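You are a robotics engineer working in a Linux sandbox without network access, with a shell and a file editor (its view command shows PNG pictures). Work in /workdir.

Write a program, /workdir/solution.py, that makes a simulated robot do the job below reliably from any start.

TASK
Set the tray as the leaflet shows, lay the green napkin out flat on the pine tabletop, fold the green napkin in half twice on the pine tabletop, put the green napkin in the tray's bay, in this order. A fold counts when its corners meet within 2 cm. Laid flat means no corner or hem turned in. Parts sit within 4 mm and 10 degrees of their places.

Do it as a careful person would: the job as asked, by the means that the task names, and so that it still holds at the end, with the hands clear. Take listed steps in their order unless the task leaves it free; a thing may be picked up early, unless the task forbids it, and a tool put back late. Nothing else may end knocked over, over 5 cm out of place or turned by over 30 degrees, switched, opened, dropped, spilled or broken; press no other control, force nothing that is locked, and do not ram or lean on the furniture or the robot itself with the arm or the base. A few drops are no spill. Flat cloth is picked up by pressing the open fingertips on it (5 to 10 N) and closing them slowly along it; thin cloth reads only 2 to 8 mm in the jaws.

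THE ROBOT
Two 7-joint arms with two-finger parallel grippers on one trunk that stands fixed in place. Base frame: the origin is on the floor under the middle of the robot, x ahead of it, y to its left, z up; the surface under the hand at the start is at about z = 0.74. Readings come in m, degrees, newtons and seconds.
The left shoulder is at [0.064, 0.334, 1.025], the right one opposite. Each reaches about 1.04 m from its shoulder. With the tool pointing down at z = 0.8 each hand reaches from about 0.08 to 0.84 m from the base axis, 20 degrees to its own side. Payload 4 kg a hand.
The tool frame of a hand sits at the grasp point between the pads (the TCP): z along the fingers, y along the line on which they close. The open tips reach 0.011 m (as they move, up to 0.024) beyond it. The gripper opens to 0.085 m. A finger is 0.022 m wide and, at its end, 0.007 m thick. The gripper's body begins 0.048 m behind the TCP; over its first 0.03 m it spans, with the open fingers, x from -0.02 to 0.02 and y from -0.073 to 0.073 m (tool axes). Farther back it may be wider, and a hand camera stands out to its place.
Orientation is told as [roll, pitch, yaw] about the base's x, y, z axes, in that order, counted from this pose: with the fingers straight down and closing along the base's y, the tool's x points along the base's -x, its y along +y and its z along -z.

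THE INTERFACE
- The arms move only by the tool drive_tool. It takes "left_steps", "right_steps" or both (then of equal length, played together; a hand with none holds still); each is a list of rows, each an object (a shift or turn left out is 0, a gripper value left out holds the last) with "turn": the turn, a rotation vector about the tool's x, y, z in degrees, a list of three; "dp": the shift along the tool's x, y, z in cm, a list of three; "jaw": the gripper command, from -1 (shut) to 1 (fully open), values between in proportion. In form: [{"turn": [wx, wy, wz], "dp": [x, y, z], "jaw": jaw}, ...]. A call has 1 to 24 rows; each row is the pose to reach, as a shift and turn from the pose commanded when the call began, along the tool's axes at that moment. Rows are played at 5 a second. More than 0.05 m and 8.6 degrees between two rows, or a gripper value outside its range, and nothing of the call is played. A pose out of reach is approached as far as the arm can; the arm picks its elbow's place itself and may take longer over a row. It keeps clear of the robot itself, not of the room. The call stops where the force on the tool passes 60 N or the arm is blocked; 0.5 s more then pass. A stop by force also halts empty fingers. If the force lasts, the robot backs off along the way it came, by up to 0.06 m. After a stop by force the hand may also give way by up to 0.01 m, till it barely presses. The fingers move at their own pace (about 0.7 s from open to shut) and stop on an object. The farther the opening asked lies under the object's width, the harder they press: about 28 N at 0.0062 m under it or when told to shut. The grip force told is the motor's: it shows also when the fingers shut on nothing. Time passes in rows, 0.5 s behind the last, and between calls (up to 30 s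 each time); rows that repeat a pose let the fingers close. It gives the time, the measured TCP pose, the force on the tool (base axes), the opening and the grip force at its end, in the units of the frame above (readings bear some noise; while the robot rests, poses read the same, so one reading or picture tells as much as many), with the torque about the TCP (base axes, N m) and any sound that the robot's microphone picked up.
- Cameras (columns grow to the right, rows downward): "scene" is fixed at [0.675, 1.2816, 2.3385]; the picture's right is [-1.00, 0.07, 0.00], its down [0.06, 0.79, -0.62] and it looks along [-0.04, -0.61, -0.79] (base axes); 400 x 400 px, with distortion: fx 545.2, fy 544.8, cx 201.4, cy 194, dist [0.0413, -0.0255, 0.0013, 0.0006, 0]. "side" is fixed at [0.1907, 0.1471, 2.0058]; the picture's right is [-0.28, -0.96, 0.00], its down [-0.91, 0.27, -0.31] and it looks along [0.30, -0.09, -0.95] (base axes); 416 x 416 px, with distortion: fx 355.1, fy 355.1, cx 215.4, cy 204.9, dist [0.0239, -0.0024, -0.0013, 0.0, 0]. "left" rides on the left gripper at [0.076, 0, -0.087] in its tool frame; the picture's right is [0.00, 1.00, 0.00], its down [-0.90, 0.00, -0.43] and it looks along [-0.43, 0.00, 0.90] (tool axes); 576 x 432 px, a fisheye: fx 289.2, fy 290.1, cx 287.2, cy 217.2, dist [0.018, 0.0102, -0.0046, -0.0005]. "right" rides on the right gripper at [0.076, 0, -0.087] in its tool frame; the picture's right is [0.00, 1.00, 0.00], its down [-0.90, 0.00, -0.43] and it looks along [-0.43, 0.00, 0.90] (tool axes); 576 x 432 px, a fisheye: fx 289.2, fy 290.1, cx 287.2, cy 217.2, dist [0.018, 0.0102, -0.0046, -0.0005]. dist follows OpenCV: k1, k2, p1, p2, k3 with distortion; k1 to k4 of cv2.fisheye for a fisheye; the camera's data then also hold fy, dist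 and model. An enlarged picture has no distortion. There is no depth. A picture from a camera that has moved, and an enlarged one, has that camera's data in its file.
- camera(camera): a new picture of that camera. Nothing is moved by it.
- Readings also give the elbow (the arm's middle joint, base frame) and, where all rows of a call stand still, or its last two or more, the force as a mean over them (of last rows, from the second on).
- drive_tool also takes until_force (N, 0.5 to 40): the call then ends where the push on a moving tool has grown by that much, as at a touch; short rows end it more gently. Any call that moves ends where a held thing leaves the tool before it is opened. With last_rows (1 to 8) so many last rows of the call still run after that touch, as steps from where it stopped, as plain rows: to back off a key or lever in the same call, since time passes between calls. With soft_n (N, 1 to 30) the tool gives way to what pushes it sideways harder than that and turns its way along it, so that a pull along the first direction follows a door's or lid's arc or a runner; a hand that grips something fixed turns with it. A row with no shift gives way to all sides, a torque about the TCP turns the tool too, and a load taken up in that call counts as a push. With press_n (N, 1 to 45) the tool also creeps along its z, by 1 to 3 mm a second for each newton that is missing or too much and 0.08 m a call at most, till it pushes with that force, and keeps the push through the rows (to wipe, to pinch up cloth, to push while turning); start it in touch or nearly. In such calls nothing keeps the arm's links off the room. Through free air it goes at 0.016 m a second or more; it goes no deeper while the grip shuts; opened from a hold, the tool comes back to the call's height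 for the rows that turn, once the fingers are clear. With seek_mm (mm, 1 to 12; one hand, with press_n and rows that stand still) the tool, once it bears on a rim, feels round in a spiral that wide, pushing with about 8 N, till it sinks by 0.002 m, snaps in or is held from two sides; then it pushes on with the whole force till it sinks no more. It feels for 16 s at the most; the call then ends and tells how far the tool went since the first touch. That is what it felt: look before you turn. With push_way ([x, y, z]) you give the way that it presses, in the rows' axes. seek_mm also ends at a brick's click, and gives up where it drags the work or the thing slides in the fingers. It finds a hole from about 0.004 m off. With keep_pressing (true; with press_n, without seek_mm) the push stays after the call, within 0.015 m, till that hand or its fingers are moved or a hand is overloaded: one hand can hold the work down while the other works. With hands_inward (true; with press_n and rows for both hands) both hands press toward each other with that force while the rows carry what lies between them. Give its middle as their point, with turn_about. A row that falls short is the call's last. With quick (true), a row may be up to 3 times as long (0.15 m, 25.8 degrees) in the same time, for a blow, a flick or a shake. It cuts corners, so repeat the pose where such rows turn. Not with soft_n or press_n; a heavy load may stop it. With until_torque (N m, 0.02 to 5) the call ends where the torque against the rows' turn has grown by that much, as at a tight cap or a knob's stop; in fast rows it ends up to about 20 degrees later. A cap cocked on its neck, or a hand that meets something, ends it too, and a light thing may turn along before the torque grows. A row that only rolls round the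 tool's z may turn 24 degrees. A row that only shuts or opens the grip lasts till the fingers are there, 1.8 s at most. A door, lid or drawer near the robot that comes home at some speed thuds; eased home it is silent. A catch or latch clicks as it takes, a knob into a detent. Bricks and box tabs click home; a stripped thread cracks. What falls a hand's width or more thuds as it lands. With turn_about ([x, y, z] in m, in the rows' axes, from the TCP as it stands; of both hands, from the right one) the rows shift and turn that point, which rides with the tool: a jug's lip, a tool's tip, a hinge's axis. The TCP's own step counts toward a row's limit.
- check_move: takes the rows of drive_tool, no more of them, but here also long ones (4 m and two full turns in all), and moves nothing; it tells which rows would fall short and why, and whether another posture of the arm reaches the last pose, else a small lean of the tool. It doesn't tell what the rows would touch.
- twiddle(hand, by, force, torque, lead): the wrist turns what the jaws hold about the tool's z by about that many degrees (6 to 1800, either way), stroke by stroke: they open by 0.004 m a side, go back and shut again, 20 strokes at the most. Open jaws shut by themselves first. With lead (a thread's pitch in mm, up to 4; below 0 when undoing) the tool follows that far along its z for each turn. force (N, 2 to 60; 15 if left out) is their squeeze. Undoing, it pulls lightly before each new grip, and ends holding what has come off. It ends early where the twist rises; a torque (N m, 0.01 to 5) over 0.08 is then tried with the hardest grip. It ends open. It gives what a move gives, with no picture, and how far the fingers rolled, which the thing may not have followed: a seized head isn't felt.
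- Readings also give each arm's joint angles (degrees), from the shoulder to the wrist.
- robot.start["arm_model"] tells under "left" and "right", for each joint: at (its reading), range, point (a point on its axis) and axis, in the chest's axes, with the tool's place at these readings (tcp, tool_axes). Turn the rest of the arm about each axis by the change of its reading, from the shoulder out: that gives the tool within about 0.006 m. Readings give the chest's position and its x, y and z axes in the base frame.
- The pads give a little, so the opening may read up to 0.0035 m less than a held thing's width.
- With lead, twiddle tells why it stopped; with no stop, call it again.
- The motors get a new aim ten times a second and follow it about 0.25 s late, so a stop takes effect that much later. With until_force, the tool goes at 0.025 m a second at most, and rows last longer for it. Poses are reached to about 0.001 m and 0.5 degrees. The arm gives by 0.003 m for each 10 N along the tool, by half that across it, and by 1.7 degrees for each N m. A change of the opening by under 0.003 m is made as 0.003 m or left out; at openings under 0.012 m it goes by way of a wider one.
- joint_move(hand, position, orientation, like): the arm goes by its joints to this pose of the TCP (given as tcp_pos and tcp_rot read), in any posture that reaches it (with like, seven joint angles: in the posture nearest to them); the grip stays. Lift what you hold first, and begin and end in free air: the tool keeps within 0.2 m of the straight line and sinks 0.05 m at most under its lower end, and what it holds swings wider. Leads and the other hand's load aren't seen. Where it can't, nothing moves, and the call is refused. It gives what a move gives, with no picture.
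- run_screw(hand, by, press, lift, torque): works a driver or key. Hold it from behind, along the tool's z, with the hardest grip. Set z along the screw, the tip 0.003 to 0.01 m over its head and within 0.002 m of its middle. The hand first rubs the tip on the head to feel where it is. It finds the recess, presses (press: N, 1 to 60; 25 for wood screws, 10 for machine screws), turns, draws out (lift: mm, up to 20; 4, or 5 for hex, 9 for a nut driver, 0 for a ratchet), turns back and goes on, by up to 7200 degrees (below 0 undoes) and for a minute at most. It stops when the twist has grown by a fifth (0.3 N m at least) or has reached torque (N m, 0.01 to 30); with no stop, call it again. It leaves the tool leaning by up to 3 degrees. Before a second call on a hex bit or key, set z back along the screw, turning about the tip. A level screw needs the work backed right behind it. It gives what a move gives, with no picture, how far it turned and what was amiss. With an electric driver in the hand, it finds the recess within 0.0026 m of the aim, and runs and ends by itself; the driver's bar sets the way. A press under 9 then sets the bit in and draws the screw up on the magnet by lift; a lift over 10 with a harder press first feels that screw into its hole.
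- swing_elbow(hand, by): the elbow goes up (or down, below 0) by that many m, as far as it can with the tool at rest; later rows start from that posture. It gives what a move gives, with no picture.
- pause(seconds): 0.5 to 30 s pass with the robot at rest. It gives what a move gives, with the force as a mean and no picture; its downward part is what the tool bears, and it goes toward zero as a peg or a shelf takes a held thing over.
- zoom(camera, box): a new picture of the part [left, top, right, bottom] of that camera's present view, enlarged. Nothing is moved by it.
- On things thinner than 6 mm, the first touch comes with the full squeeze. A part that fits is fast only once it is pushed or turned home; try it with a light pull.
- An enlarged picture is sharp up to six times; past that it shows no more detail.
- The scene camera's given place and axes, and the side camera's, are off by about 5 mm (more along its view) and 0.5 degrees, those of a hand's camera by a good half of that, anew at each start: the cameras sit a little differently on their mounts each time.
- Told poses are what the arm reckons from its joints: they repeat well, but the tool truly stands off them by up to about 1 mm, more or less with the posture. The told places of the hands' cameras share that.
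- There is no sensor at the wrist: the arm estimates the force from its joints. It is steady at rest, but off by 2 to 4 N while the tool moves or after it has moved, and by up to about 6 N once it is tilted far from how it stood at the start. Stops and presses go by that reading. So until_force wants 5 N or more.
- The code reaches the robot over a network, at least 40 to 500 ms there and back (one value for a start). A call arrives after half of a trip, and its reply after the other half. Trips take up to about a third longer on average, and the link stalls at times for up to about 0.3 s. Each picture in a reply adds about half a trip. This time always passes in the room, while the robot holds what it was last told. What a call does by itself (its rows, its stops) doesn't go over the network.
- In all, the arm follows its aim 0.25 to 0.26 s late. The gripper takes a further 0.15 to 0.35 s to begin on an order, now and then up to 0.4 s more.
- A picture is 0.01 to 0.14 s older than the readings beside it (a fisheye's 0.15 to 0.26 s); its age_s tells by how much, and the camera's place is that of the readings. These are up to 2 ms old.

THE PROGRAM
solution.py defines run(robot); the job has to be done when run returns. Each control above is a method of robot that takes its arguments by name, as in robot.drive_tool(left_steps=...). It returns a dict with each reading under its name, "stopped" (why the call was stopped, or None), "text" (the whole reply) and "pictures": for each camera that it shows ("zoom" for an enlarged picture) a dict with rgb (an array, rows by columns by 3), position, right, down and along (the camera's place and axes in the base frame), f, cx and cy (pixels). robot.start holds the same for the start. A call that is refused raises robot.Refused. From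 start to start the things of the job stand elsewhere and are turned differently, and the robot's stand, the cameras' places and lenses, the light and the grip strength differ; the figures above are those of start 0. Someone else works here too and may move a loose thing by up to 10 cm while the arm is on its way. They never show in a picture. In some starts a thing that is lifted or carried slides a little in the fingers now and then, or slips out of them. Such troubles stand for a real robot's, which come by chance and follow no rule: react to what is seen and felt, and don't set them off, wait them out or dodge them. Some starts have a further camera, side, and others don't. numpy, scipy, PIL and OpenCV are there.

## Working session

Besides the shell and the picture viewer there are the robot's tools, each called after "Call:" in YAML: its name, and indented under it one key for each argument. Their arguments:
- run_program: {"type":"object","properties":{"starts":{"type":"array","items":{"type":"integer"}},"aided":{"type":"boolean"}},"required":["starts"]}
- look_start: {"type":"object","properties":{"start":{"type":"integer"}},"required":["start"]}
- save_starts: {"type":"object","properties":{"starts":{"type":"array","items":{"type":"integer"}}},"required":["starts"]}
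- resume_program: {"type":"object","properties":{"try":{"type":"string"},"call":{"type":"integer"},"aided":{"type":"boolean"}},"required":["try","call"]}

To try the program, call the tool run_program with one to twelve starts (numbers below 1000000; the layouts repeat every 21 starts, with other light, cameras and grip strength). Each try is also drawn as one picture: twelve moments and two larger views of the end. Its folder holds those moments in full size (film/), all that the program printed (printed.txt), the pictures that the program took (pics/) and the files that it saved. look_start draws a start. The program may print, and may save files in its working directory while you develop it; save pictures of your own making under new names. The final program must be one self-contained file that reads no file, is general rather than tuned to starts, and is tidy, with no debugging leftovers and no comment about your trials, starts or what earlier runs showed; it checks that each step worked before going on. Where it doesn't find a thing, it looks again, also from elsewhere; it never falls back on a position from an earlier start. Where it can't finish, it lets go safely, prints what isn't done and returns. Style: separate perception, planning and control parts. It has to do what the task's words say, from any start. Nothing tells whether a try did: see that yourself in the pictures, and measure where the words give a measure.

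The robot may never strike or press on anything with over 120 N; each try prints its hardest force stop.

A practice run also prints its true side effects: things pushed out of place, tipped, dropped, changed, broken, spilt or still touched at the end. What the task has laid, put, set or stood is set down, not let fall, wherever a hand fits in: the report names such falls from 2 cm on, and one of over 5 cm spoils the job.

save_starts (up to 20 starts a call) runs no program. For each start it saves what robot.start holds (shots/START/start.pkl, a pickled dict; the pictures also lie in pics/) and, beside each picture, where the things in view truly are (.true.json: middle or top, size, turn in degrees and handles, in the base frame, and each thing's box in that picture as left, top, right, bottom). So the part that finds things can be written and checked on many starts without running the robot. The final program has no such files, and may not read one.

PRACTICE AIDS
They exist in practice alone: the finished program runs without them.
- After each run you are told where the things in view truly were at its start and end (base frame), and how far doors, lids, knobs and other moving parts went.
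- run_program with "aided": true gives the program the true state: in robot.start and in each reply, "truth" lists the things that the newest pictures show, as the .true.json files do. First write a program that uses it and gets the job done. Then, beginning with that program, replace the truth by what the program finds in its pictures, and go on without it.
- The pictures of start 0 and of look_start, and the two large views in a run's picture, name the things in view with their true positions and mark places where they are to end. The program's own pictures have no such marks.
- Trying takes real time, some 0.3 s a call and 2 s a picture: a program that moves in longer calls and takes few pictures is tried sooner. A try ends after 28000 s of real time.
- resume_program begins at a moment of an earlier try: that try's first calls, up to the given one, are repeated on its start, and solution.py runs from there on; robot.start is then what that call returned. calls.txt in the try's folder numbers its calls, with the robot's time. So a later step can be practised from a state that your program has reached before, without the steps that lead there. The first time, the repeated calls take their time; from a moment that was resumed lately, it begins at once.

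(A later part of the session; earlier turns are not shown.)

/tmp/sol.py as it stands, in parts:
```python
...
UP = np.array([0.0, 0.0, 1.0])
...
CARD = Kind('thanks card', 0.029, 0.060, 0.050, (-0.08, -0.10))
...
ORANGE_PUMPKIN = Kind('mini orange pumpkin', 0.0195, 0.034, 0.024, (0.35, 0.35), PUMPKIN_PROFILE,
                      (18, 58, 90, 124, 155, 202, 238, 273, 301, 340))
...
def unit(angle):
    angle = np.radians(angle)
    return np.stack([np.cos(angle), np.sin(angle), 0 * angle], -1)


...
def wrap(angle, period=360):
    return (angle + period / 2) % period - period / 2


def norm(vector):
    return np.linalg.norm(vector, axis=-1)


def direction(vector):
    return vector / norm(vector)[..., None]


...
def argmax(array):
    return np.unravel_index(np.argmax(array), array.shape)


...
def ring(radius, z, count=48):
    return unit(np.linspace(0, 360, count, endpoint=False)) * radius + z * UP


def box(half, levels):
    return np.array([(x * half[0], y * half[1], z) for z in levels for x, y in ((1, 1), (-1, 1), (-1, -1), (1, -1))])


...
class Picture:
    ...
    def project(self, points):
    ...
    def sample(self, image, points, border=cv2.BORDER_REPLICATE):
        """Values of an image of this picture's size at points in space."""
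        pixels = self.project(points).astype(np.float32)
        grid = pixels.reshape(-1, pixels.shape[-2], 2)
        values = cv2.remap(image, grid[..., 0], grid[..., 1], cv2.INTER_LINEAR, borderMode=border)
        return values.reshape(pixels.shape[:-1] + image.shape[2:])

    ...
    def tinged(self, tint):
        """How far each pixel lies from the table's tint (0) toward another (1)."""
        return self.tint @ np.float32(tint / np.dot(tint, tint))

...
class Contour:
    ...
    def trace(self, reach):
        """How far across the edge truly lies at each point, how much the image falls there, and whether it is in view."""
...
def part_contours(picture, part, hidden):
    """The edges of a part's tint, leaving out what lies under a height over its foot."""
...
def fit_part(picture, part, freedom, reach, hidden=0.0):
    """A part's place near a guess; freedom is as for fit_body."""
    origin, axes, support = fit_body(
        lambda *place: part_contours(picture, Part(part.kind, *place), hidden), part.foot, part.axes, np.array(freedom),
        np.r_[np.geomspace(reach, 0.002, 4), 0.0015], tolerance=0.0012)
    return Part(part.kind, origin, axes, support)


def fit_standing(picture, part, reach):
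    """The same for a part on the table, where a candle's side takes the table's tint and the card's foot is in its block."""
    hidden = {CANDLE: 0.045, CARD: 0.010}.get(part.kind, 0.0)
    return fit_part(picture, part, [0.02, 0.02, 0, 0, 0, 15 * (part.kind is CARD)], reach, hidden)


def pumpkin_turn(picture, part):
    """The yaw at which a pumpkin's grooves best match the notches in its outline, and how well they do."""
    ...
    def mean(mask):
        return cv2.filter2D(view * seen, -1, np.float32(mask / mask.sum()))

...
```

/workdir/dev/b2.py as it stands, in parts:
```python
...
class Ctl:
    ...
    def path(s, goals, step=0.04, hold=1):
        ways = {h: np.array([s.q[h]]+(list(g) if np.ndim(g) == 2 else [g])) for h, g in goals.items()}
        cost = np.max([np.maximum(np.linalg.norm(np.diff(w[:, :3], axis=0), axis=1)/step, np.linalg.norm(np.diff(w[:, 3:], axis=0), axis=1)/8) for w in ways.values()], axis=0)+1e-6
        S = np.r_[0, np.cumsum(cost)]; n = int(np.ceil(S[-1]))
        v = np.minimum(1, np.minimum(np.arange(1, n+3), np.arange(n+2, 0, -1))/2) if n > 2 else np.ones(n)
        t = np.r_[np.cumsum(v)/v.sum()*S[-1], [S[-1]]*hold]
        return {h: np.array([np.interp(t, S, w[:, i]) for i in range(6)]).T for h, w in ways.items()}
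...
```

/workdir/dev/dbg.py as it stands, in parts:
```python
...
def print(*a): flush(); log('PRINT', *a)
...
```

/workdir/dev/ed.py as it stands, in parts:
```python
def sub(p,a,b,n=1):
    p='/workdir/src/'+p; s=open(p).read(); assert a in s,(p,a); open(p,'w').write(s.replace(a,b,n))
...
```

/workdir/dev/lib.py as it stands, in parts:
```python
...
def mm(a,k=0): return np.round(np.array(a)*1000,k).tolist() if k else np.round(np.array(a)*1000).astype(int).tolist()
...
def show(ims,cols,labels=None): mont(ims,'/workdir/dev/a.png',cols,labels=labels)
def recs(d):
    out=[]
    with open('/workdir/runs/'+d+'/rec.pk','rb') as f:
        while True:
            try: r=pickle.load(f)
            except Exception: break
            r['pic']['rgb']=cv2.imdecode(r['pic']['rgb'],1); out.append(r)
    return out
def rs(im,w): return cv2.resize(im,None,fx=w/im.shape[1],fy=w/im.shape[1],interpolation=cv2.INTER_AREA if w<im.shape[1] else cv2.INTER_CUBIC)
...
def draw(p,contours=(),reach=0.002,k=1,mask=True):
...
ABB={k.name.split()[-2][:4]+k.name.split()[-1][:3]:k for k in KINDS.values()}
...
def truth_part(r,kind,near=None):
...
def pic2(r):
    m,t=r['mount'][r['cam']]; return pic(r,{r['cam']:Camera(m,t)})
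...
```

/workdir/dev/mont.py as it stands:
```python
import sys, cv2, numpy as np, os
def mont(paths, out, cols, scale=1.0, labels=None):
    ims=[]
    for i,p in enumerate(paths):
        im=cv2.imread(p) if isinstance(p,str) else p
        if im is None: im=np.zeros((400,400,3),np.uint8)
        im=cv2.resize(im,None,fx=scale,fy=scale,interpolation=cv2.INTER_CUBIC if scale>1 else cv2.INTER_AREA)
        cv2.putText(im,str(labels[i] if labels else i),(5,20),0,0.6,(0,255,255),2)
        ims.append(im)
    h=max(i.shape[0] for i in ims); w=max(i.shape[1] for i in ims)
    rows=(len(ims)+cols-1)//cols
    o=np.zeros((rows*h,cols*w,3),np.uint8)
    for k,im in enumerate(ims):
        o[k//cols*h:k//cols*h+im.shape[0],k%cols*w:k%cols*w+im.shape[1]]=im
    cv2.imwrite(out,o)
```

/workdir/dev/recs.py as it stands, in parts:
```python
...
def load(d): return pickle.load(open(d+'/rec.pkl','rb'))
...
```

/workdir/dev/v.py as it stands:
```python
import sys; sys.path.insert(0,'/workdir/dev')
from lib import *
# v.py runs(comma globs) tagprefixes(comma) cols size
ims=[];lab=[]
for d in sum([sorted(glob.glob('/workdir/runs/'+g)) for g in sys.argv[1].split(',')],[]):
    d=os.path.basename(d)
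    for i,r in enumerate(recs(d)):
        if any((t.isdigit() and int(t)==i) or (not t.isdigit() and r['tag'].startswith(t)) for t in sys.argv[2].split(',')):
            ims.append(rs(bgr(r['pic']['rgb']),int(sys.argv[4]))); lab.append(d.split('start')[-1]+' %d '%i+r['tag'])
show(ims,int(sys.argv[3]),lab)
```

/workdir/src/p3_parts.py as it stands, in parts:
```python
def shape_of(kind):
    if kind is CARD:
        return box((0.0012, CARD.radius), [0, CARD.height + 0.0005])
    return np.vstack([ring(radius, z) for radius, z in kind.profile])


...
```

View /workdir/dev/a.png

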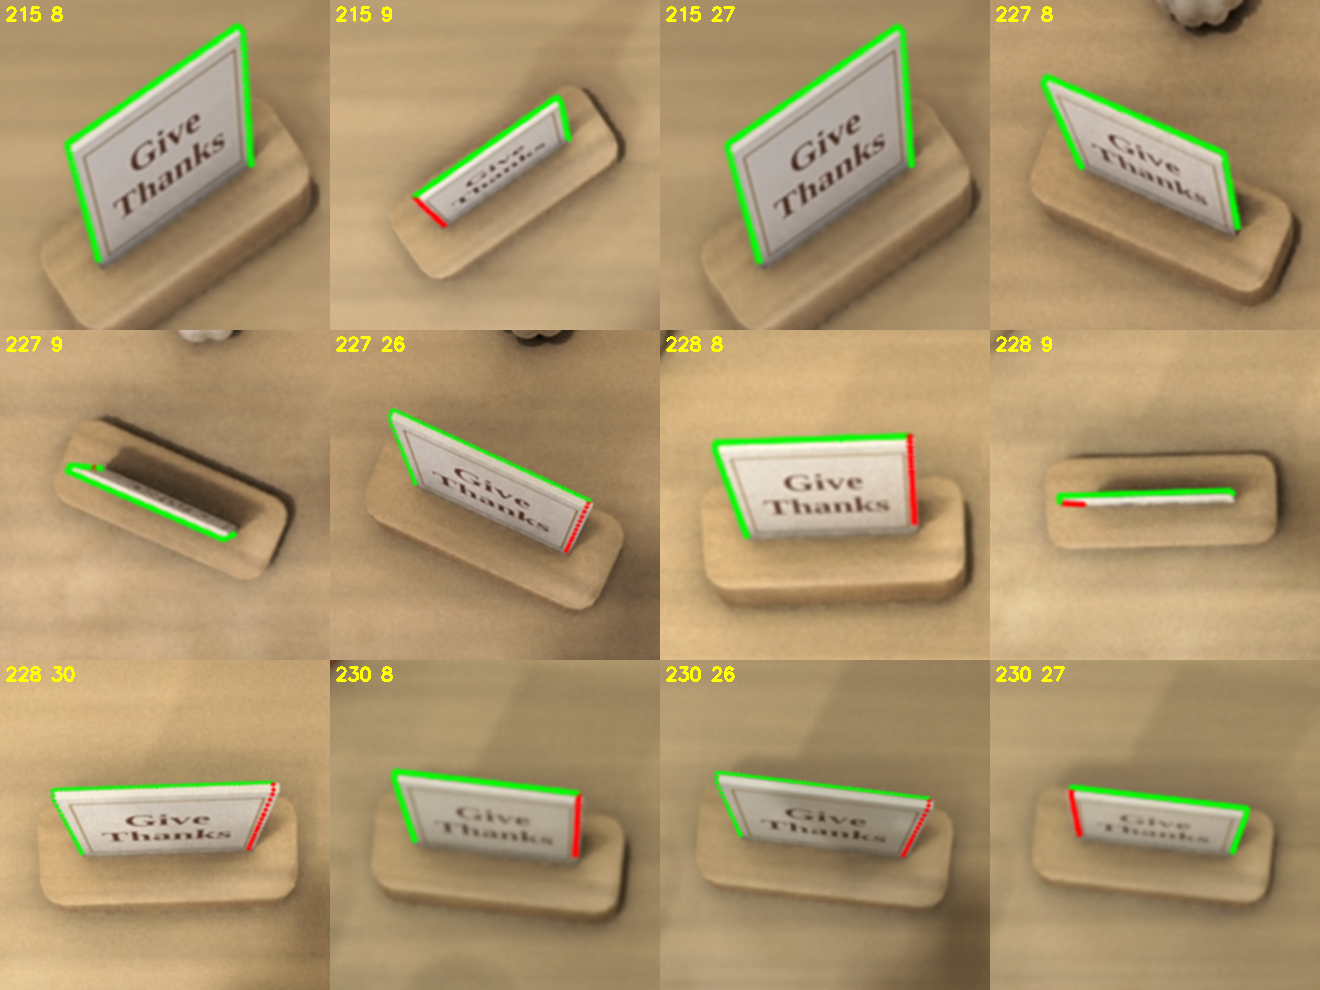

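```bash
cd /workdir/dev; cat > t16.py <<'E'
from lib import *
W=[]
first=True
for d in sorted(glob.glob('/workdir/runs/03[13]_*')):
    d=os.path.basename(d); R=recs(d)
    for i,r in enumerate(R):
        if r['tag'] not in ('look thancar','pre thancar'): continue
        tp=truth_part(r,CARD)
        if tp is None: continue
        if first: print([o for o in r['truth'] if 'card' in o['name'] or 'block' in o['name']]); first=False
        p=pic2(r); ft=fit_standing(p,tp,0.004)
        c=part_contours(p,ft,0.012)[0]; o,f,s=c.trace(0.004)
        l=(c.points-ft.foot)@ft.axes; a=c.across@ft.axes
        L=s&(l[:,1]>0.028)&(l[:,2]<0.055); Rr=s&(l[:,1]<-0.028)&(l[:,2]<0.055)
        if L.sum()>3 and Rr.sum()>3: W.append((d[9:],i,round(58+1000*(np.median(o[L]/abs(a[L,1]))+np.median(o[Rr]/abs(a[Rr,1]))),1),round(ft.support,2)))
print(W)
E
python t16.py; grep -h "^thancar" ../runs/033*/log.txt | cut -c1-220
```

```text
[{'name': 'thanks card', 'centre': [0.868, -0.248, 0.776], 'size': [0.058, 0.002, 0.06], 'yaw': -101.0, 'tilt': 0, 'foot_top_z': [0.746, 0.806]}, {'name': 'card block', 'centre': [0.868, -0.248, 0.748], 'size': [0.09, 0.035, 0.016], 'yaw': -101.0, 'tilt': 0, 'foot_top_z': [0.74, 0.756]}]
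[('212', 26, 59.9, 0.76), ('212', 27, 60.8, 0.81), ('212', 31, 59.8, 0.76), ('212', 32, 60.7, 0.81), ('212', 36, 59.8, 0.78), ('212', 37, 60.6, 0.8), ('212', 41, 59.7, 1.0), ('212', 42, 58.6, 1.0), ('221', 29, 59.5, 0.89), ('214', 27, 59.7, 0.84), ('214', 28, 59.8, 0.85), ('214', 29, 59.6, 1.0), ('214', 30, 58.2, 1.0), ('216', 26, 59.3, 1.0), ('216', 27, 56.4, 0.99), ('222', 28, 59.3, 1.0), ('222', 29, 54.7, 1.0), ('223', 26, 59.6, 1.0), ('223', 27, 59.2, 1.0), ('224', 26, 59.3, 1.0), ('224', 27, 58.3, 1.0), ('226', 26, 87.9, 0.97), ('226', 27, 55.5, 0.84), ('227', 26, 59.9, 0.84), ('227', 27, 59.9, 0.85), ('227', 28, 59.9, 0.81), ('227', 29, 59.9, 0.85), ('227', 30, 59.9, 0.83), ('227', 31, 59.8, 0.86), ('227', 32, 59.9, 0.81), ('227', 33, 59.8, 0.86), ('228', 30, 60.0, 0.8), ('228', 31, 60.1, 0.83), ('228', 35, 59.9, 0.81), ('228', 36, 60.1, 0.83), ('228', 40, 59.9, 0.8), ('228', 41, 60.0, 0.82), ('228', 45, 59.9, 0.8), ('228', 46, 60.0, 0.83), ('230', 26, 59.7, 0.82), ('230', 27, 60.0, 0.83), ('230', 31, 59.7, 0.82), ('230', 32, 60.0, 0.83), ('230', 36, 59.7, 0.82), ('230', 37, 60.0, 0.83), ('230', 41, 59.7, 0.82), ('230', 42, 60.1, 0.82)]
thancar k27 look 0.95 [-1, 2, 0, 0] g21/-10/-21 pre 1.0 [-1, -2] gap 0.0581  T [-0.5, 0.3] 0.2 aim [0.0, -0.4] -0.2 0.91 [-2, 0, 0, 0] z0.1 T [0.0, -0.5] 0.1 seen 1.0 [0, 0] 0 set [-2, 0, 0, 0] OK t225 n131
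thancar k26
thancar k26 look 1.0 [0, -1, 0, 0] g-2/-10/2 pre 0.99 [-1, 0] gap 0.058  T [-0.4, 0.2] 0.1 aim [-0.3, -0.2] -0.1 1.0 [-1, 0, -1, 0] z-0.2 T [0.4, 0.2] 0.0 seen 1.0 [0, 0] 0 set [0, -1, 0, 0] OK t228 n121
thancar k28 E48 look 1.0 [-1, 0, 0, 0] g0/0/0 pre 1.0 [-1, -1] gap 0.058  T [-0.4, 0.4] -0.0 aim [-0.7, 1.0] 0.6 0.86 [-3, 0, 0, 2] z8.3 z9.7 T [0.4, -0.3] 0.0 aim [0.4, -0.5] -0.5 1.0 [-1, 0, 0, 1] z-0.1 T [0.0, 0.1] -0
thancar k26 look 1.0 [-1, -1, 0, 0] g-35/-20/35 pre 1.0 [-1, 2] gap 0.058  T [-0.7, 0.2] 0.1 aim [0.5, -0.3] 0.2 1.0 [-2, 0, 0, 0] z0.2 T [0.6, 0.4] 0.1 seen 0.98 [1, 0] 0 set [-2, 0, 0, 0] OK t216 n122
thancar k26 look 1.0 [0, 0, 0, 0] g-5/-10/5 pre 1.0 [-1, 0] gap 0.058  T [0.2, 0.4] 0.0 aim [0.1, -0.3] -0.4 1.0 [-1, 1, -1, -1] z-0.0 T [-0.5, -0.3] -0.0 seen 1.0 [0, 0] 0 set [-1, 0, 0, 0] OK t235 n121
thancar k26 look 0.95 [-1, -1, 0, -1] g0/0/0 pre 0.86 [-2, 0] gap 0.058  T [-0.9, 0.7] -0.0 aim [0.2, -0.7] 0.6 0.85 [-2, -2, 0, 1] z8.1 z9.8 T [0.5, -1.8] -0.2 aim [0.2, -0.1] -0.4 0.85 [-2, -1, 0, 0] z8.6 z9.5 z0.1 T [
thancar k26
thancar k30 search thanc10,pepps9,whitp9,oranp8,salts7 search thanc10,pepps9,whitp9,oranp8,salts7 search thanc10,pepps9,whitp9,oranp8,salts7
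thancar k26 search thanc9,salts9,whitp9,oranp8,pepps10 search thanc9,salts9,whitp9,oranp8,pepps10 search thanc9,salts8,whitp9,oranp8,pepps10
```

```bash
cd /workdir/dev; python - <<'E'
from ed import *
sub('../src/p3_parts.py',"return box((0.0012, CARD.radius), [0, CARD.height + 0.0005])","return box((0.0013, CARD.radius + 0.0007), [0, CARD.height + 0.0007])")
E
cat ed.py; time python t8.py '033_*' thancar
```

```text
def sub(p,a,b,n=1):
    p='/workdir/src/'+p; s=open(p).read(); assert a in s,(p,a); open(p,'w').write(s.replace(a,b,n))
def between(p,a,b,new):
    p='/workdir/src/'+p; s=open(p).read(); i=s.index(a); j=s.index(b,i) if b else len(s); open(p,'w').write(s[:i]+new+s[j:])
miss 033_start216 27 pre thancar thanks card
miss 033_start224 27 pre thancar thanks card
('look', 'thanks card') 53 [0.31 0.8  1.  ] [1.4 6.5]
('pre', 'thanks card') 4 [0.79 0.84 0.98] [1.8 2.9]
('search', 'thanks card') 61 [0.29 0.79 1.  ] [1.4 7.3]
FALSE thanks card [(0.77, ('223', 48)), (0.77, ('225', 22)), (0.72, ('215', 31)), (0.72, ('230', 10)), (0.69, ('215', 31)), (0.69, ('215', 32)), (0.69, ('223', 48)), (0.69, ('224', 26)), (0.69, ('226', 7)), (0.69, 'pumpk')]
real	1m31.255s
user	1m31.026s
sys	0m0.277s
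```

```bash
cd /workdir; for s in 223 226 214 225 229 213; do echo == $s; cut -c1-330 runs/033_start$s/log.txt | tail -n 6; done
```

```text
== 223
thancar k26 look 1.0 [-1, -1, 0, 0] g-35/-20/35 pre 1.0 [-1, 2] gap 0.058  T [-0.7, 0.2] 0.1 aim [0.5, -0.3] 0.2 1.0 [-2, 0, 0, 0] z0.2 T [0.6, 0.4] 0.1 seen 0.98 [1, 0] 0 set [-2, 0, 0, 0] OK t216 n122
whitpum k30 look 0.9 [-1, 0, 0, 0] g80/0/-161 pre 1.0 [0, -3] gap 0.0376  T [2.3, 2.0] 0.1 aim [0.1, -0.1] 0.0 0.8 [0, 2, 0, 0] z-0.1 E57 T [-1.1, -2.1] 0.1 seen 0.96 [-1, 0] 0 set [0, 0, 0, 0] OK t256 n143
oranpum k35 look 0.85 [-2, 0, 0, 0] g-30/0/-6 pre 0.95 [0, 1] gap 0.0369  T [-0.6, -0.2] -0.2 aim [0.3, -0.3] 0.0 0.87 [-1, 1, 0, 0] z0.0 T [0.4, -0.0] -0.0 seen 0.83 [-2, -1] -71 set [-1, 1, 0, 1] FAIL t288 n163
oranpum k40 E60
PRINT Stopped because no mini orange pumpkin was found standing on the table. Not done: setting the tray, laying the napkin flat, the first fold, the second fold, putting the napkin in the bay.
end t 330.8 cpu 31 elbow y -0.425
== 226
oranpum k36 look 0.85 [-1, 0, 0, -1] g-60/0/22 pre 0.91 [-1, 2] gap 0.0367  T [-1.5, 0.0] -0.1 aim [0.5, -0.6] -0.0 0.87 [-2, 1, 0, -1] z0.1 T [1.8, -0.4] -0.3 seen 0.86 [-2, -1] 0 set [0, 1, 0, 0] OK t323 n173
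saltsha k41 look 0.99 [-1, -1, 0] g-50/0/0 pre 1.0 [0, 2] gap 0.0312  T [-0.2, 0.2] -0.1 aim [-0.5, 0.3] -0.0 1.0 [-2, 3, 0] z9.9 z10.1 T [-0.3, 0.7] 0.1 aim [-0.1, 0.1] -0.0 0.98 [-2, 2, 0] z0.0 T [0.5, -0.4] 0.0 seen 1.0 [0, -1] 0 set [-1, 1, 0] OK t365 n197
peppsha k46 look 0.94 [0, 0, 0] g0/10/0 pre 1.0 [-3, 0] gap 0.0312  T [2.5, 0.1] -1.1 aim [-1.0, 0.3] -0.0 0.91 [-3, 0, 1] z9.7 z0.5 T [-0.3, 0.2] -1.2 aim [0.0, 0.0] 0.0 0.91 [-3, 0, 10] z9.9 z9.9 z9.8 z9.7 z9.8 z9.9 z9.8 z19.6 T [-3.0, 1.0] -0.8 aim [-0.2, -0.0] 0.0 0.94 [-3, 0, 0] z0.2 T [2.9, -0.4] 0.4 seen 0.92 [-1, 0] 0 se
lay_flat k52
PRINT Stopped because the napkin does not show in the shape that it should have. Not done: laying the napkin flat, the first fold, the second fold, putting the napkin in the bay.
end t 448.0 cpu 26 elbow y -0.4289
== 214
first_fold k53 | S [169, 336] -3.0 [353, 352] rag 15 ov [11, 19] | S [169, 337] -3.0 [351, 352] rag 16 ov [12, 18] | S [167, 341] -0.5 [346, 350] rag 10 ov [13, 14] cnr -17 [-4,2] cnr -9 [-2,2] hem [1.7, 1.4]  cnr 237 [-2,0] cnr 251 [5,0] | S [157, 340] 0.8 [178, 353] rag 8 ov [-64, -69] ERR1 [-1, 5, 0] [8, -3, -2] t473 n269
second_fold k61 E46 | S [214, 400] -2.0 [347, 175] rag 10 ov [-38, -38] | S [161, 400] 0.0 [352, 176] rag 7 ov [16, 18] cnr -21 hem [2.0, 2.0]  cnr 240 E21 | S [154, 404] 1.5 [181, 180] rag 15 ov [-61, -67] ERR2 9 [[-3, 3], [0, -5], [5, 2], [-2, -2]] t539 n300
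  stop 330 put_in_bay stopped in row 11 (right hand): the arm was blocked (upper arm on some [ 34.  30.  28.  98. -58.  64. -67.] [ -36.   52.  -79.   99. -155.  -48.   50.] [0.242, 0.2171, 1.387] [0.3199, -0.53, 1.2891] [0.4979, 0.0321, 0.9608] [0.4942, -0.0929, 0.9693]
put_in_bay k66 | S [152, 410] -2.5 [181, 181] rag 10 ov [-66, -49] T [0.6, 0.3] 0.1 | S [82, 422] 3.5 [177, 181] rag 15 ov [12, 7] | S [74, 419] 2.0 [177, 181] rag 15 ov [17, 20] cnr -18 hem [3.1, 2.4] 
PRINT Stopped because the left hand fell short of its goal: stopped in row 11 (right hand): the arm was blocked (upper arm on something outside); the commanded pose is now the measured one. Not done: putting the napkin in the bay.
end t 616.7 cpu 32 elbow y -0.5338
== 225
E109 E55 coppcup k7 E70 search votic10,votic10,thanc10,coppc9,oranp7,pepps10,coppc9,salts10,whitp9 look 1.0 [-1, 1, 0] E21 g-90/-10/90 pre 0.86 [1, 2] gap 0.0299  LOST at [-150, -295, 106] [([347, -331, -720], 0), ([33, -241, 20], 0)] FAIL t87 n41
  stop 52  stopped in row 9 (right hand): the held thing left the tool; the comma
coppcup k13 look 1.0 [-2, 0, 0] g0/-10/0 pre 0.94 [-1, 0] gap 0.0455  LOST at [112, -2, 105] [([347, -331, -720], 0), ([92, -66, 46], 0)] FAIL t112 n55
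coppcup k16
PRINT Stopped because no copper cup was found standing on the table. Not done: setting the tray, laying the napkin flat, the first fold, the second fold, putting the napkin in the bay.
end t 149.7 cpu 20 elbow y -0.39
== 229
E107 E57 coppcup k7 E73 search coppc9,votic10,thanc10,coppc9,oranp7,pepps10,salts6,votic10,whitp10 look 1.0 [-2, -1, 0] g20/-10/0 pre 0.91 [-1, 0] gap 0.046  LOST at [46, -188, 105] [([248, -157, 20], 0), ([26, -244, 20], 0)] FAIL t86 n41
  stop 53  stopped in row 3 (right hand): the held thing left the tool; the comma
coppcup k13 look 0.93 [-3, 0, 0] g-130/10/20 pre 1.0 [3, 1] gap 0.0444  LOST at [137, 74, 49] [([140, 73, 36], 0), ([26, -244, 20], 0)] FAIL t117 n56
coppcup k16 E32 E65 search votic10,thanc10,coppc9,oranp7,pepps10,salts6,votic10,whitp10 look 1.0 [-3, 0, 0] g0/-10/0 pre 0.93 [-1, 0] gap 0.0456  T [-1.5, -2.2] -0.1 aim [0.0, 0.0] 0.0 0.93 [0, 0, 39] z38.9 z39.1 T [-0.2, 0.9] -0.3 aim [0.0, 0.0] 0.0 0.93 [-3, 0, -30] z9.8 z10.0 z10.0 z10.0 z9.8 z9.9 z9.9 z9.9 T [0.4, 0.1] -0.1 
PRINT Stopped because the copper cup does not go into its seat. Not done: setting the tray, laying the napkin flat, the first fold, the second fold, putting the napkin in the bay.
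end t 210.3 cpu 15 elbow y -0.4261
== 213cut: runs/033_start213/log.txt: No such file or directory
```

```bash
cd /workdir/dev; cat > t17.py <<'E'
from lib import *
ims=[];lab=[]
for d in sorted(glob.glob('/workdir/runs/03[13]_*')):
    d=os.path.basename(d); R=recs(d)
    for i,r in enumerate(R):
        if r['tag'] not in ('set oranpum','set whitpum'): continue
        k=ABB[r['tag'].split()[1]]; tp=truth_part(r,k); p=pic2(r)
        ft=fit_part(p,tp,[0.005,0.005,0,0,0,0],0.004,0.01)
        y,m=pumpkin_turn(p,ft)
        print(d[9:],i,k.name[5:10],round(ft.support,2),'cam',mm(p.position-ft.foot),'true',round(wrap(tp.yaw)),'seen',y,round(m,2))
        if k is ORANGE_PUMPKIN:
            u=p.project(tp.foot+.02*UP); h=int(p.focal[0]*.03/norm(tp.foot-p.position))
            im=draw(p,part_contours(p,ft,0.01),mask=False)
            ims.append(rs(cv2.getRectSubPix(im,(2*h,2*h),tuple(u)),260)); lab.append(d[9:])
show(ims,4,lab)
E
python t17.py
```

```text
212 49 white 0.83 cam [-2, 2, 203] true 0 seen -1.0 0.92
212 54 orang 0.83 cam [-2, 4, 203] true 1 seen -1.0 0.51
221 37 white 0.91 cam [-1, -3, 197] true 1 seen 0.0 0.96
221 42 orang 0.74 cam [0, -4, 198] true -1 seen -1.0 0.56
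214 37 white 0.8 cam [-5, -1, 192] true 4 seen 4.0 0.86
214 42 orang 0.9 cam [1, 1, 194] true 0 seen 0.0 0.67
216 34 white 0.97 cam [-1, 2, 196] true 1 seen 0.0 0.93
216 39 orang 0.85 cam [1, 1, 197] true 0 seen -2.0 0.47
222 37 white 0.94 cam [-1, -4, 200] true 0 seen 0.0 0.95
222 42 orang 0.89 cam [0, -2, 201] true 0 seen -1.0 0.62
223 34 white 0.96 cam [2, 2, 201] true 0 seen 0.0 0.91
223 39 orang 0.81 cam [1, 1, 201] true -1 seen -71.0 0.5
224 34 white 0.95 cam [3, -1, 193] true 1 seen 1.0 0.96
224 39 orang 0.92 cam [4, -1, 194] true 0 seen -1.0 0.68
226 35 white 0.91 cam [-2, 1, 200] true 2 seen 1.0 0.94
226 40 orang 0.86 cam [-1, 3, 202] true 0 seen 0.0 0.59
```

View /workdir/dev/a.png

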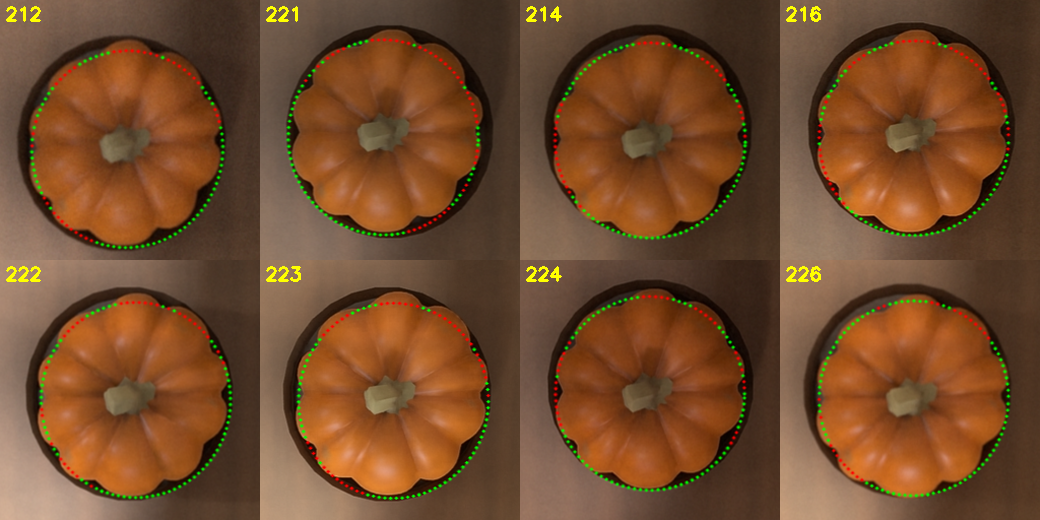

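```bash
cd /workdir/dev; cat > t18.py <<'E'
from lib import *
S=[]
for d in sorted(glob.glob('/workdir/runs/*/rec.pk')):
    d=d.split('/')[-2]; R=recs(d)
    if not R or 'mount' not in R[0]: continue
    for i,r in enumerate(R):
        t=r['tag'].split()
        if len(t)<2 or t[1] not in ('oranpum','whitpum') or t[0] not in ('set','look'): continue
        if t[0]=='look' and not (i+1<len(R) and R[i+1]['tag'].startswith('pre')): continue
        k=ABB[t[1]]; tp=truth_part(r,k)
        if tp is None: continue
        S.append((d,i,t[0],t[1],r))
pickle.dump(S,open('pumps.pk','wb')); print(len(S))
E
python t18.py; cat > t19.py <<'E'
from lib import *
from collections import defaultdict
S=pickle.load(open('pumps.pk','rb'))
def match(w,g):
    w,g=(direction(x-ndimage.gaussian_filter1d(x,14,mode='wrap')) for x in (w,g))
    return np.array([w@np.roll(g,t) for t in range(360)])
B=np.arange(360.0); D=defaultdict(list)
for d,i,t,kn,r in S:
    k=ABB[kn]; tp=truth_part(r,k); p=pic2(r)
    ft=fit_part(p,tp,[0.005,0.005,0,0,0,0],0.004,0.01*(t=='set'))
    g=np.exp(-(wrap(B[:,None]-k.grooves)/6)**2).sum(1)
    def rim(a,b): return p.sample(np.clip(p.tinged(k.tint),0,1),ft.foot+np.array([unit(B)*x+0.018*UP for x in np.r_[a:b:0.0005]])).mean(0)
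    def inner(a,b): return p.sample(p.shade,ft.foot+np.array([unit(B)*x+np.interp(x,[.01,.016,.0186],[.034,.03,.024])*UP for x in np.r_[a:b:0.0005]])).mean(0)
    M={'old':match(-rim(.017,.0196),g),'wide':match(-rim(.015,.0226),g),'wide2':match(-rim(.016,.0211),g),'in':match(-inner(.011,.016),g)}
    M['both']=(M['wide']+M['in'])/2
    for n,m in M.items():
        e=abs(wrap(B-tp.yaw)); near=e<12
        D[kn,t,n].append((m[near].max(),m[near].max()-m[~near].max(),abs(wrap(B[near][m[near].argmax()]-tp.yaw))))
for k,v in sorted(D.items()): v=np.array(v); print(k,len(v),'match',np.percentile(v[:,0],[0,50]).round(2),'margin',np.percentile(v[:,1],[0,10,50]).round(2),'err',v[:,2].max().round(1))
E
python t19.py
```

```text
36
('oranpum', 'look', 'both') 9 match [0.7  0.79] margin [0.03 0.06 0.08] err 1.0
('oranpum', 'look', 'in') 9 match [0.49 0.66] margin [-0.2  -0.15 -0.05] err 2.0
('oranpum', 'look', 'old') 9 match [0.93 0.96] margin [0.17 0.17 0.17] err 1.0
('oranpum', 'look', 'wide') 9 match [0.91 0.95] margin [0.16 0.17 0.17] err 1.0
('oranpum', 'look', 'wide2') 9 match [0.94 0.96] margin [0.16 0.16 0.17] err 1.0
('oranpum', 'set', 'both') 9 match [0.31 0.57] margin [-0.07 -0.01  0.03] err 1.0
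('oranpum', 'set', 'in') 9 match [0.2  0.63] margin [-0.12 -0.09  0.03] err 5.0
('oranpum', 'set', 'old') 9 match [0.46 0.56] margin [-0.04 -0.04  0.05] err 2.0
('oranpum', 'set', 'wide') 9 match [0.49 0.57] margin [-0.07 -0.06  0.05] err 2.0
('oranpum', 'set', 'wide2') 9 match [0.5 0.6] margin [-0.06 -0.06  0.04] err 2.0
('whitpum', 'look', 'both') 9 match [0.79 0.86] margin [0.12 0.12 0.17] err 1.0
('whitpum', 'look', 'in') 9 match [0.83 0.84] margin [0.13 0.14 0.16] err 1.0
('whitpum', 'look', 'old') 9 match [0.76 0.89] margin [0.06 0.12 0.23] err 1.0
('whitpum', 'look', 'wide') 9 match [0.75 0.86] margin [0.04 0.08 0.18] err 1.0
('whitpum', 'look', 'wide2') 9 match [0.78 0.88] margin [0.04 0.1  0.2 ] err 1.0
('whitpum', 'set', 'both') 9 match [0.78 0.86] margin [0.07 0.09 0.15] err 1.0
('whitpum', 'set', 'in') 9 match [0.65 0.83] margin [-0.04 -0.03  0.11] err 2.0
('whitpum', 'set', 'old') 9 match [0.86 0.93] margin [0.2  0.21 0.23] err 1.0
('whitpum', 'set', 'wide') 9 match [0.81 0.93] margin [0.16 0.18 0.22] err 1.0
('whitpum', 'set', 'wide2') 9 match [0.82 0.94] margin [0.16 0.19 0.24] err 1.0
```

```bash
cd /workdir/dev; python - <<'E'
s=open('t19.py').read()
s=s.replace("    M['both']=(M['wide']+M['in'])/2","""    def rs_(a,b): return p.sample(np.exp(p.shade),ft.foot+np.array([unit(B)*x+0.018*UP for x in np.r_[a:b:0.0005]])).mean(0)
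    M['sh']=match(-rs_(.017,.0196),g); M['sh2']=match(-rs_(.016,.0206),g)
    sh=p.shade; lo=np.percentile(p.sample(sh,ft.foot+ring(.012,.032)),50)
    img=np.float32(np.clip(p.tinged(k.tint),0,1)*np.clip((sh-lo+0.9)/0.5,0,1))
    M['prod']=match(-p.sample(img,ft.foot+np.array([unit(B)*x+0.018*UP for x in np.r_[.016:.0211:0.0005]])).mean(0),g)
    del M['in'],M['wide'],M['wide2']""")
open('t19.py','w').write(s)
E
python t19.py
```

```text
('oranpum', 'look', 'old') 9 match [0.93 0.96] margin [0.17 0.17 0.17] err 1.0
('oranpum', 'look', 'prod') 9 match [0.93 0.96] margin [0.15 0.16 0.17] err 1.0
('oranpum', 'look', 'sh') 9 match [0.24 0.29] margin [-0.32 -0.28 -0.24] err 11.0
('oranpum', 'look', 'sh2') 9 match [0.18 0.29] margin [-0.29 -0.23 -0.17] err 11.0
('oranpum', 'set', 'old') 9 match [0.46 0.56] margin [-0.04 -0.04  0.05] err 2.0
('oranpum', 'set', 'prod') 9 match [0.73 0.82] margin [0.06 0.11 0.17] err 1.0
('oranpum', 'set', 'sh') 9 match [0.62 0.74] margin [0.01 0.08 0.14] err 2.0
('oranpum', 'set', 'sh2') 9 match [0.63 0.77] margin [0.02 0.09 0.14] err 1.0
('whitpum', 'look', 'old') 9 match [0.76 0.89] margin [0.06 0.12 0.23] err 1.0
('whitpum', 'look', 'prod') 9 match [0.77 0.88] margin [0.03 0.09 0.18] err 1.0
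('whitpum', 'look', 'sh') 9 match [0.63 0.92] margin [0.03 0.12 0.2 ] err 1.0
('whitpum', 'look', 'sh2') 9 match [0.59 0.91] margin [0.01 0.1  0.2 ] err 1.0
('whitpum', 'set', 'old') 9 match [0.86 0.93] margin [0.2  0.21 0.23] err 1.0
('whitpum', 'set', 'prod') 9 match [0.94 0.96] margin [0.2  0.22 0.24] err 1.0
('whitpum', 'set', 'sh') 9 match [0.91 0.94] margin [0.16 0.17 0.21] err 1.0
('whitpum', 'set', 'sh2') 9 match [0.9  0.95] margin [0.14 0.15 0.2 ] err 1.0
```

```bash
cd /workdir/dev; cat > t19.py <<'E'
from lib import *
from collections import defaultdict
S=pickle.load(open('pumps.pk','rb'))
def hp(x,s): return direction(x-ndimage.gaussian_filter1d(x,s,mode='wrap'))
B=np.arange(360.0); D=defaultdict(list)
for d,i,t,kn,r in S:
    k=ABB[kn]; tp=truth_part(r,k); p=pic2(r)
    ft=fit_part(p,tp,[0.005,0.005,0,0,0,0],0.004,0.01*(t=='set'))
    sh=p.shade; lo=np.percentile(p.sample(sh,ft.foot+ring(.012,.032)),50)
    img=np.float32(np.clip(p.tinged(k.tint),0,1)*np.clip((sh-lo+0.9)/0.5,0,1))
    rim=-p.sample(img,ft.foot+np.array([unit(B)*x+0.018*UP for x in np.r_[.016:.0211:0.0005]])).mean(0)
    inner=-p.sample(p.shade,ft.foot+np.array([unit(B)*x+np.interp(x,[.01,.016,.0186],[.034,.03,.024])*UP for x in np.r_[.011:.016:0.0005]])).mean(0)
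    for sg,s in((6,14),(4,8),(3,5)):
      g=hp(np.exp(-(wrap(B[:,None]-k.grooves)/sg)**2).sum(1),s)
      for w in (0,.3,.6):
        x=(1-w)*hp(rim,s)+w*hp(inner,s); m=np.array([x@np.roll(g,t) for t in range(360)])
        e=abs(wrap(B-tp.yaw)); near=e<12
        D[sg,w,kn,t].append((m[near].max(),m[near].max()-m[~near].max(),abs(wrap(B[near][m[near].argmax()]-tp.yaw))))
o=None
for k,v in sorted(D.items()):
    v=np.array(v)
    if k[:2]!=o: print('\n',k[:2],end=' '); o=k[:2]
    print(k[2][:2]+k[3][0],np.percentile(v[:,1],[0,50]).round(2),v[:,2].max().round(),end=' ')
E
python t19.py
```

```text
 (3, 0) orl [0.27 0.32] 1.0 ors [-0.08  0.05] 1.0 whl [-0.03  0.34] 1.0 whs [0.26 0.34] 1.0 
 (3, 0.3) orl [0.14 0.19] 1.0 ors [-0.08 -0.  ] 2.0 whl [0.05 0.29] 1.0 whs [0.2  0.28] 1.0 
 (3, 0.6) orl [-0.01  0.06] 1.0 ors [-0.13 -0.04] 5.0 whl [0.13 0.23] 1.0 whs [0.13 0.21] 1.0 
 (4, 0) orl [0.22 0.26] 1.0 ors [0.05 0.14] 1.0 whl [-0.    0.27] 1.0 whs [0.26 0.32] 1.0 
 (4, 0.3) orl [0.15 0.18] 1.0 ors [0.02 0.07] 1.0 whl [0.07 0.24] 1.0 whs [0.18 0.26] 1.0 
 (4, 0.6) orl [0.04 0.09] 1.0 ors [-0.08  0.05] 3.0 whl [0.14 0.23] 1.0 whs [0.11 0.2 ] 1.0 
 (6, 0) orl [0.15 0.17] 1.0 ors [0.06 0.17] 1.0 whl [0.03 0.18] 1.0 whs [0.2  0.24] 1.0 
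 (6, 0.3) orl [0.09 0.11] 1.0 ors [0.02 0.14] 1.0 whl [0.08 0.17] 1.0 whs [0.12 0.2 ] 1.0 
 (6, 0.6) orl [-0.02  0.04] 1.0 ors [-0.03  0.09] 1.0 whl [0.13 0.18] 1.0 whs [0.05 0.15] 2.0 
```

```bash
cd /workdir/dev; python - <<'E'
from lib import *
for d in ('033_start225','033_start229'):
    R=recs(d)
    for i,r in enumerate(R):
        if r['tag'].startswith(('pre','lost')):
            print(d,i,r['tag'],r['n'],mm(r['st']['right_tcp_pos']),np.round(r['st']['right_tcp_rot']),[(mm(o['centre']),o['tilt']) for o in r['truth'] if o['name']=='copper cup'])
E
sed -n 30,42p ../runs/033_start225/calls.txt | cut -c1-200;  sed -n 32,42p ../runs/033_start229/calls.txt | cut -c1-200; ls ../runs/033_start225; python v.py 033_start225,033_start229 lost,pre 4 330
```

```text
033_start225 11 pre coppcup 33 [392, -365, 825] [-0. 10. 90.] [([393, -367, 760], 0), ([576, -309, 760], 0)]
033_start225 12 lost 41 [393, -362, 915] [-0. 10. 90.] [([890, -399, 20], 0), ([576, -309, 760], 0)]
033_start225 14 pre coppcup 46 [572, -309, 825] [ -0.  10. 180.] [([890, -399, 20], 0), ([576, -309, 760], 0)]
033_start225 15 lost 55 [654, -70, 914] [   0.   10. -180.] [([890, -399, 20], 0), ([635, -134, 786], 0)]
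033_start229 11 pre coppcup 32 [553, -358, 825] [   0.   10. -160.] [([791, -226, 760], 0), ([557, -357, 760], 0)]
033_start229 12 lost 41 [588, -256, 915] [   0.   10. -160.] [([791, -226, 760], 0), ([569, -313, 760], 0)]
033_start229 14 pre coppcup 46 [787, -227, 825] [ -0. -10.  50.] [([791, -226, 760], 0), ([569, -313, 760], 0)]
033_start229 15 lost 56 [680, 4, 880] [  0. -10.  70.] [([683, 4, 776], 0), ([569, -313, 760], 0)]
033_start229 20 pre coppcup 69 [565, -313, 825] [  -0.   10. -180.] [([683, 4, 776], 0), ([569, -313, 760], 0)]
30 71.0 s drive_tool
31 73.1 s swing_elbow
32 74.2 s drive_tool
33 74.3 s zoom
34 76.0 s drive_tool
35 79.2 s drive_tool
36 81.1 s drive_tool
37 82.8 s drive_tool
38 84.7 s drive_tool
39 86.5 s drive_tool
40 87.6 s drive_tool
41 87.8 s camera
42 88.0 s camera
32 71.7 s zoom
33 73.4 s drive_tool
34 76.8 s drive_tool
35 78.7 s drive_tool
36 80.4 s drive_tool
37 82.1 s drive_tool
38 83.4 s drive_tool
39 85.5 s drive_tool
40 86.7 s drive_tool
41 86.9 s camera
42 87.2 s camera
calls.txt
film
film.png
log.txt
pics
printed.txt
rec.pk
solution.py
```

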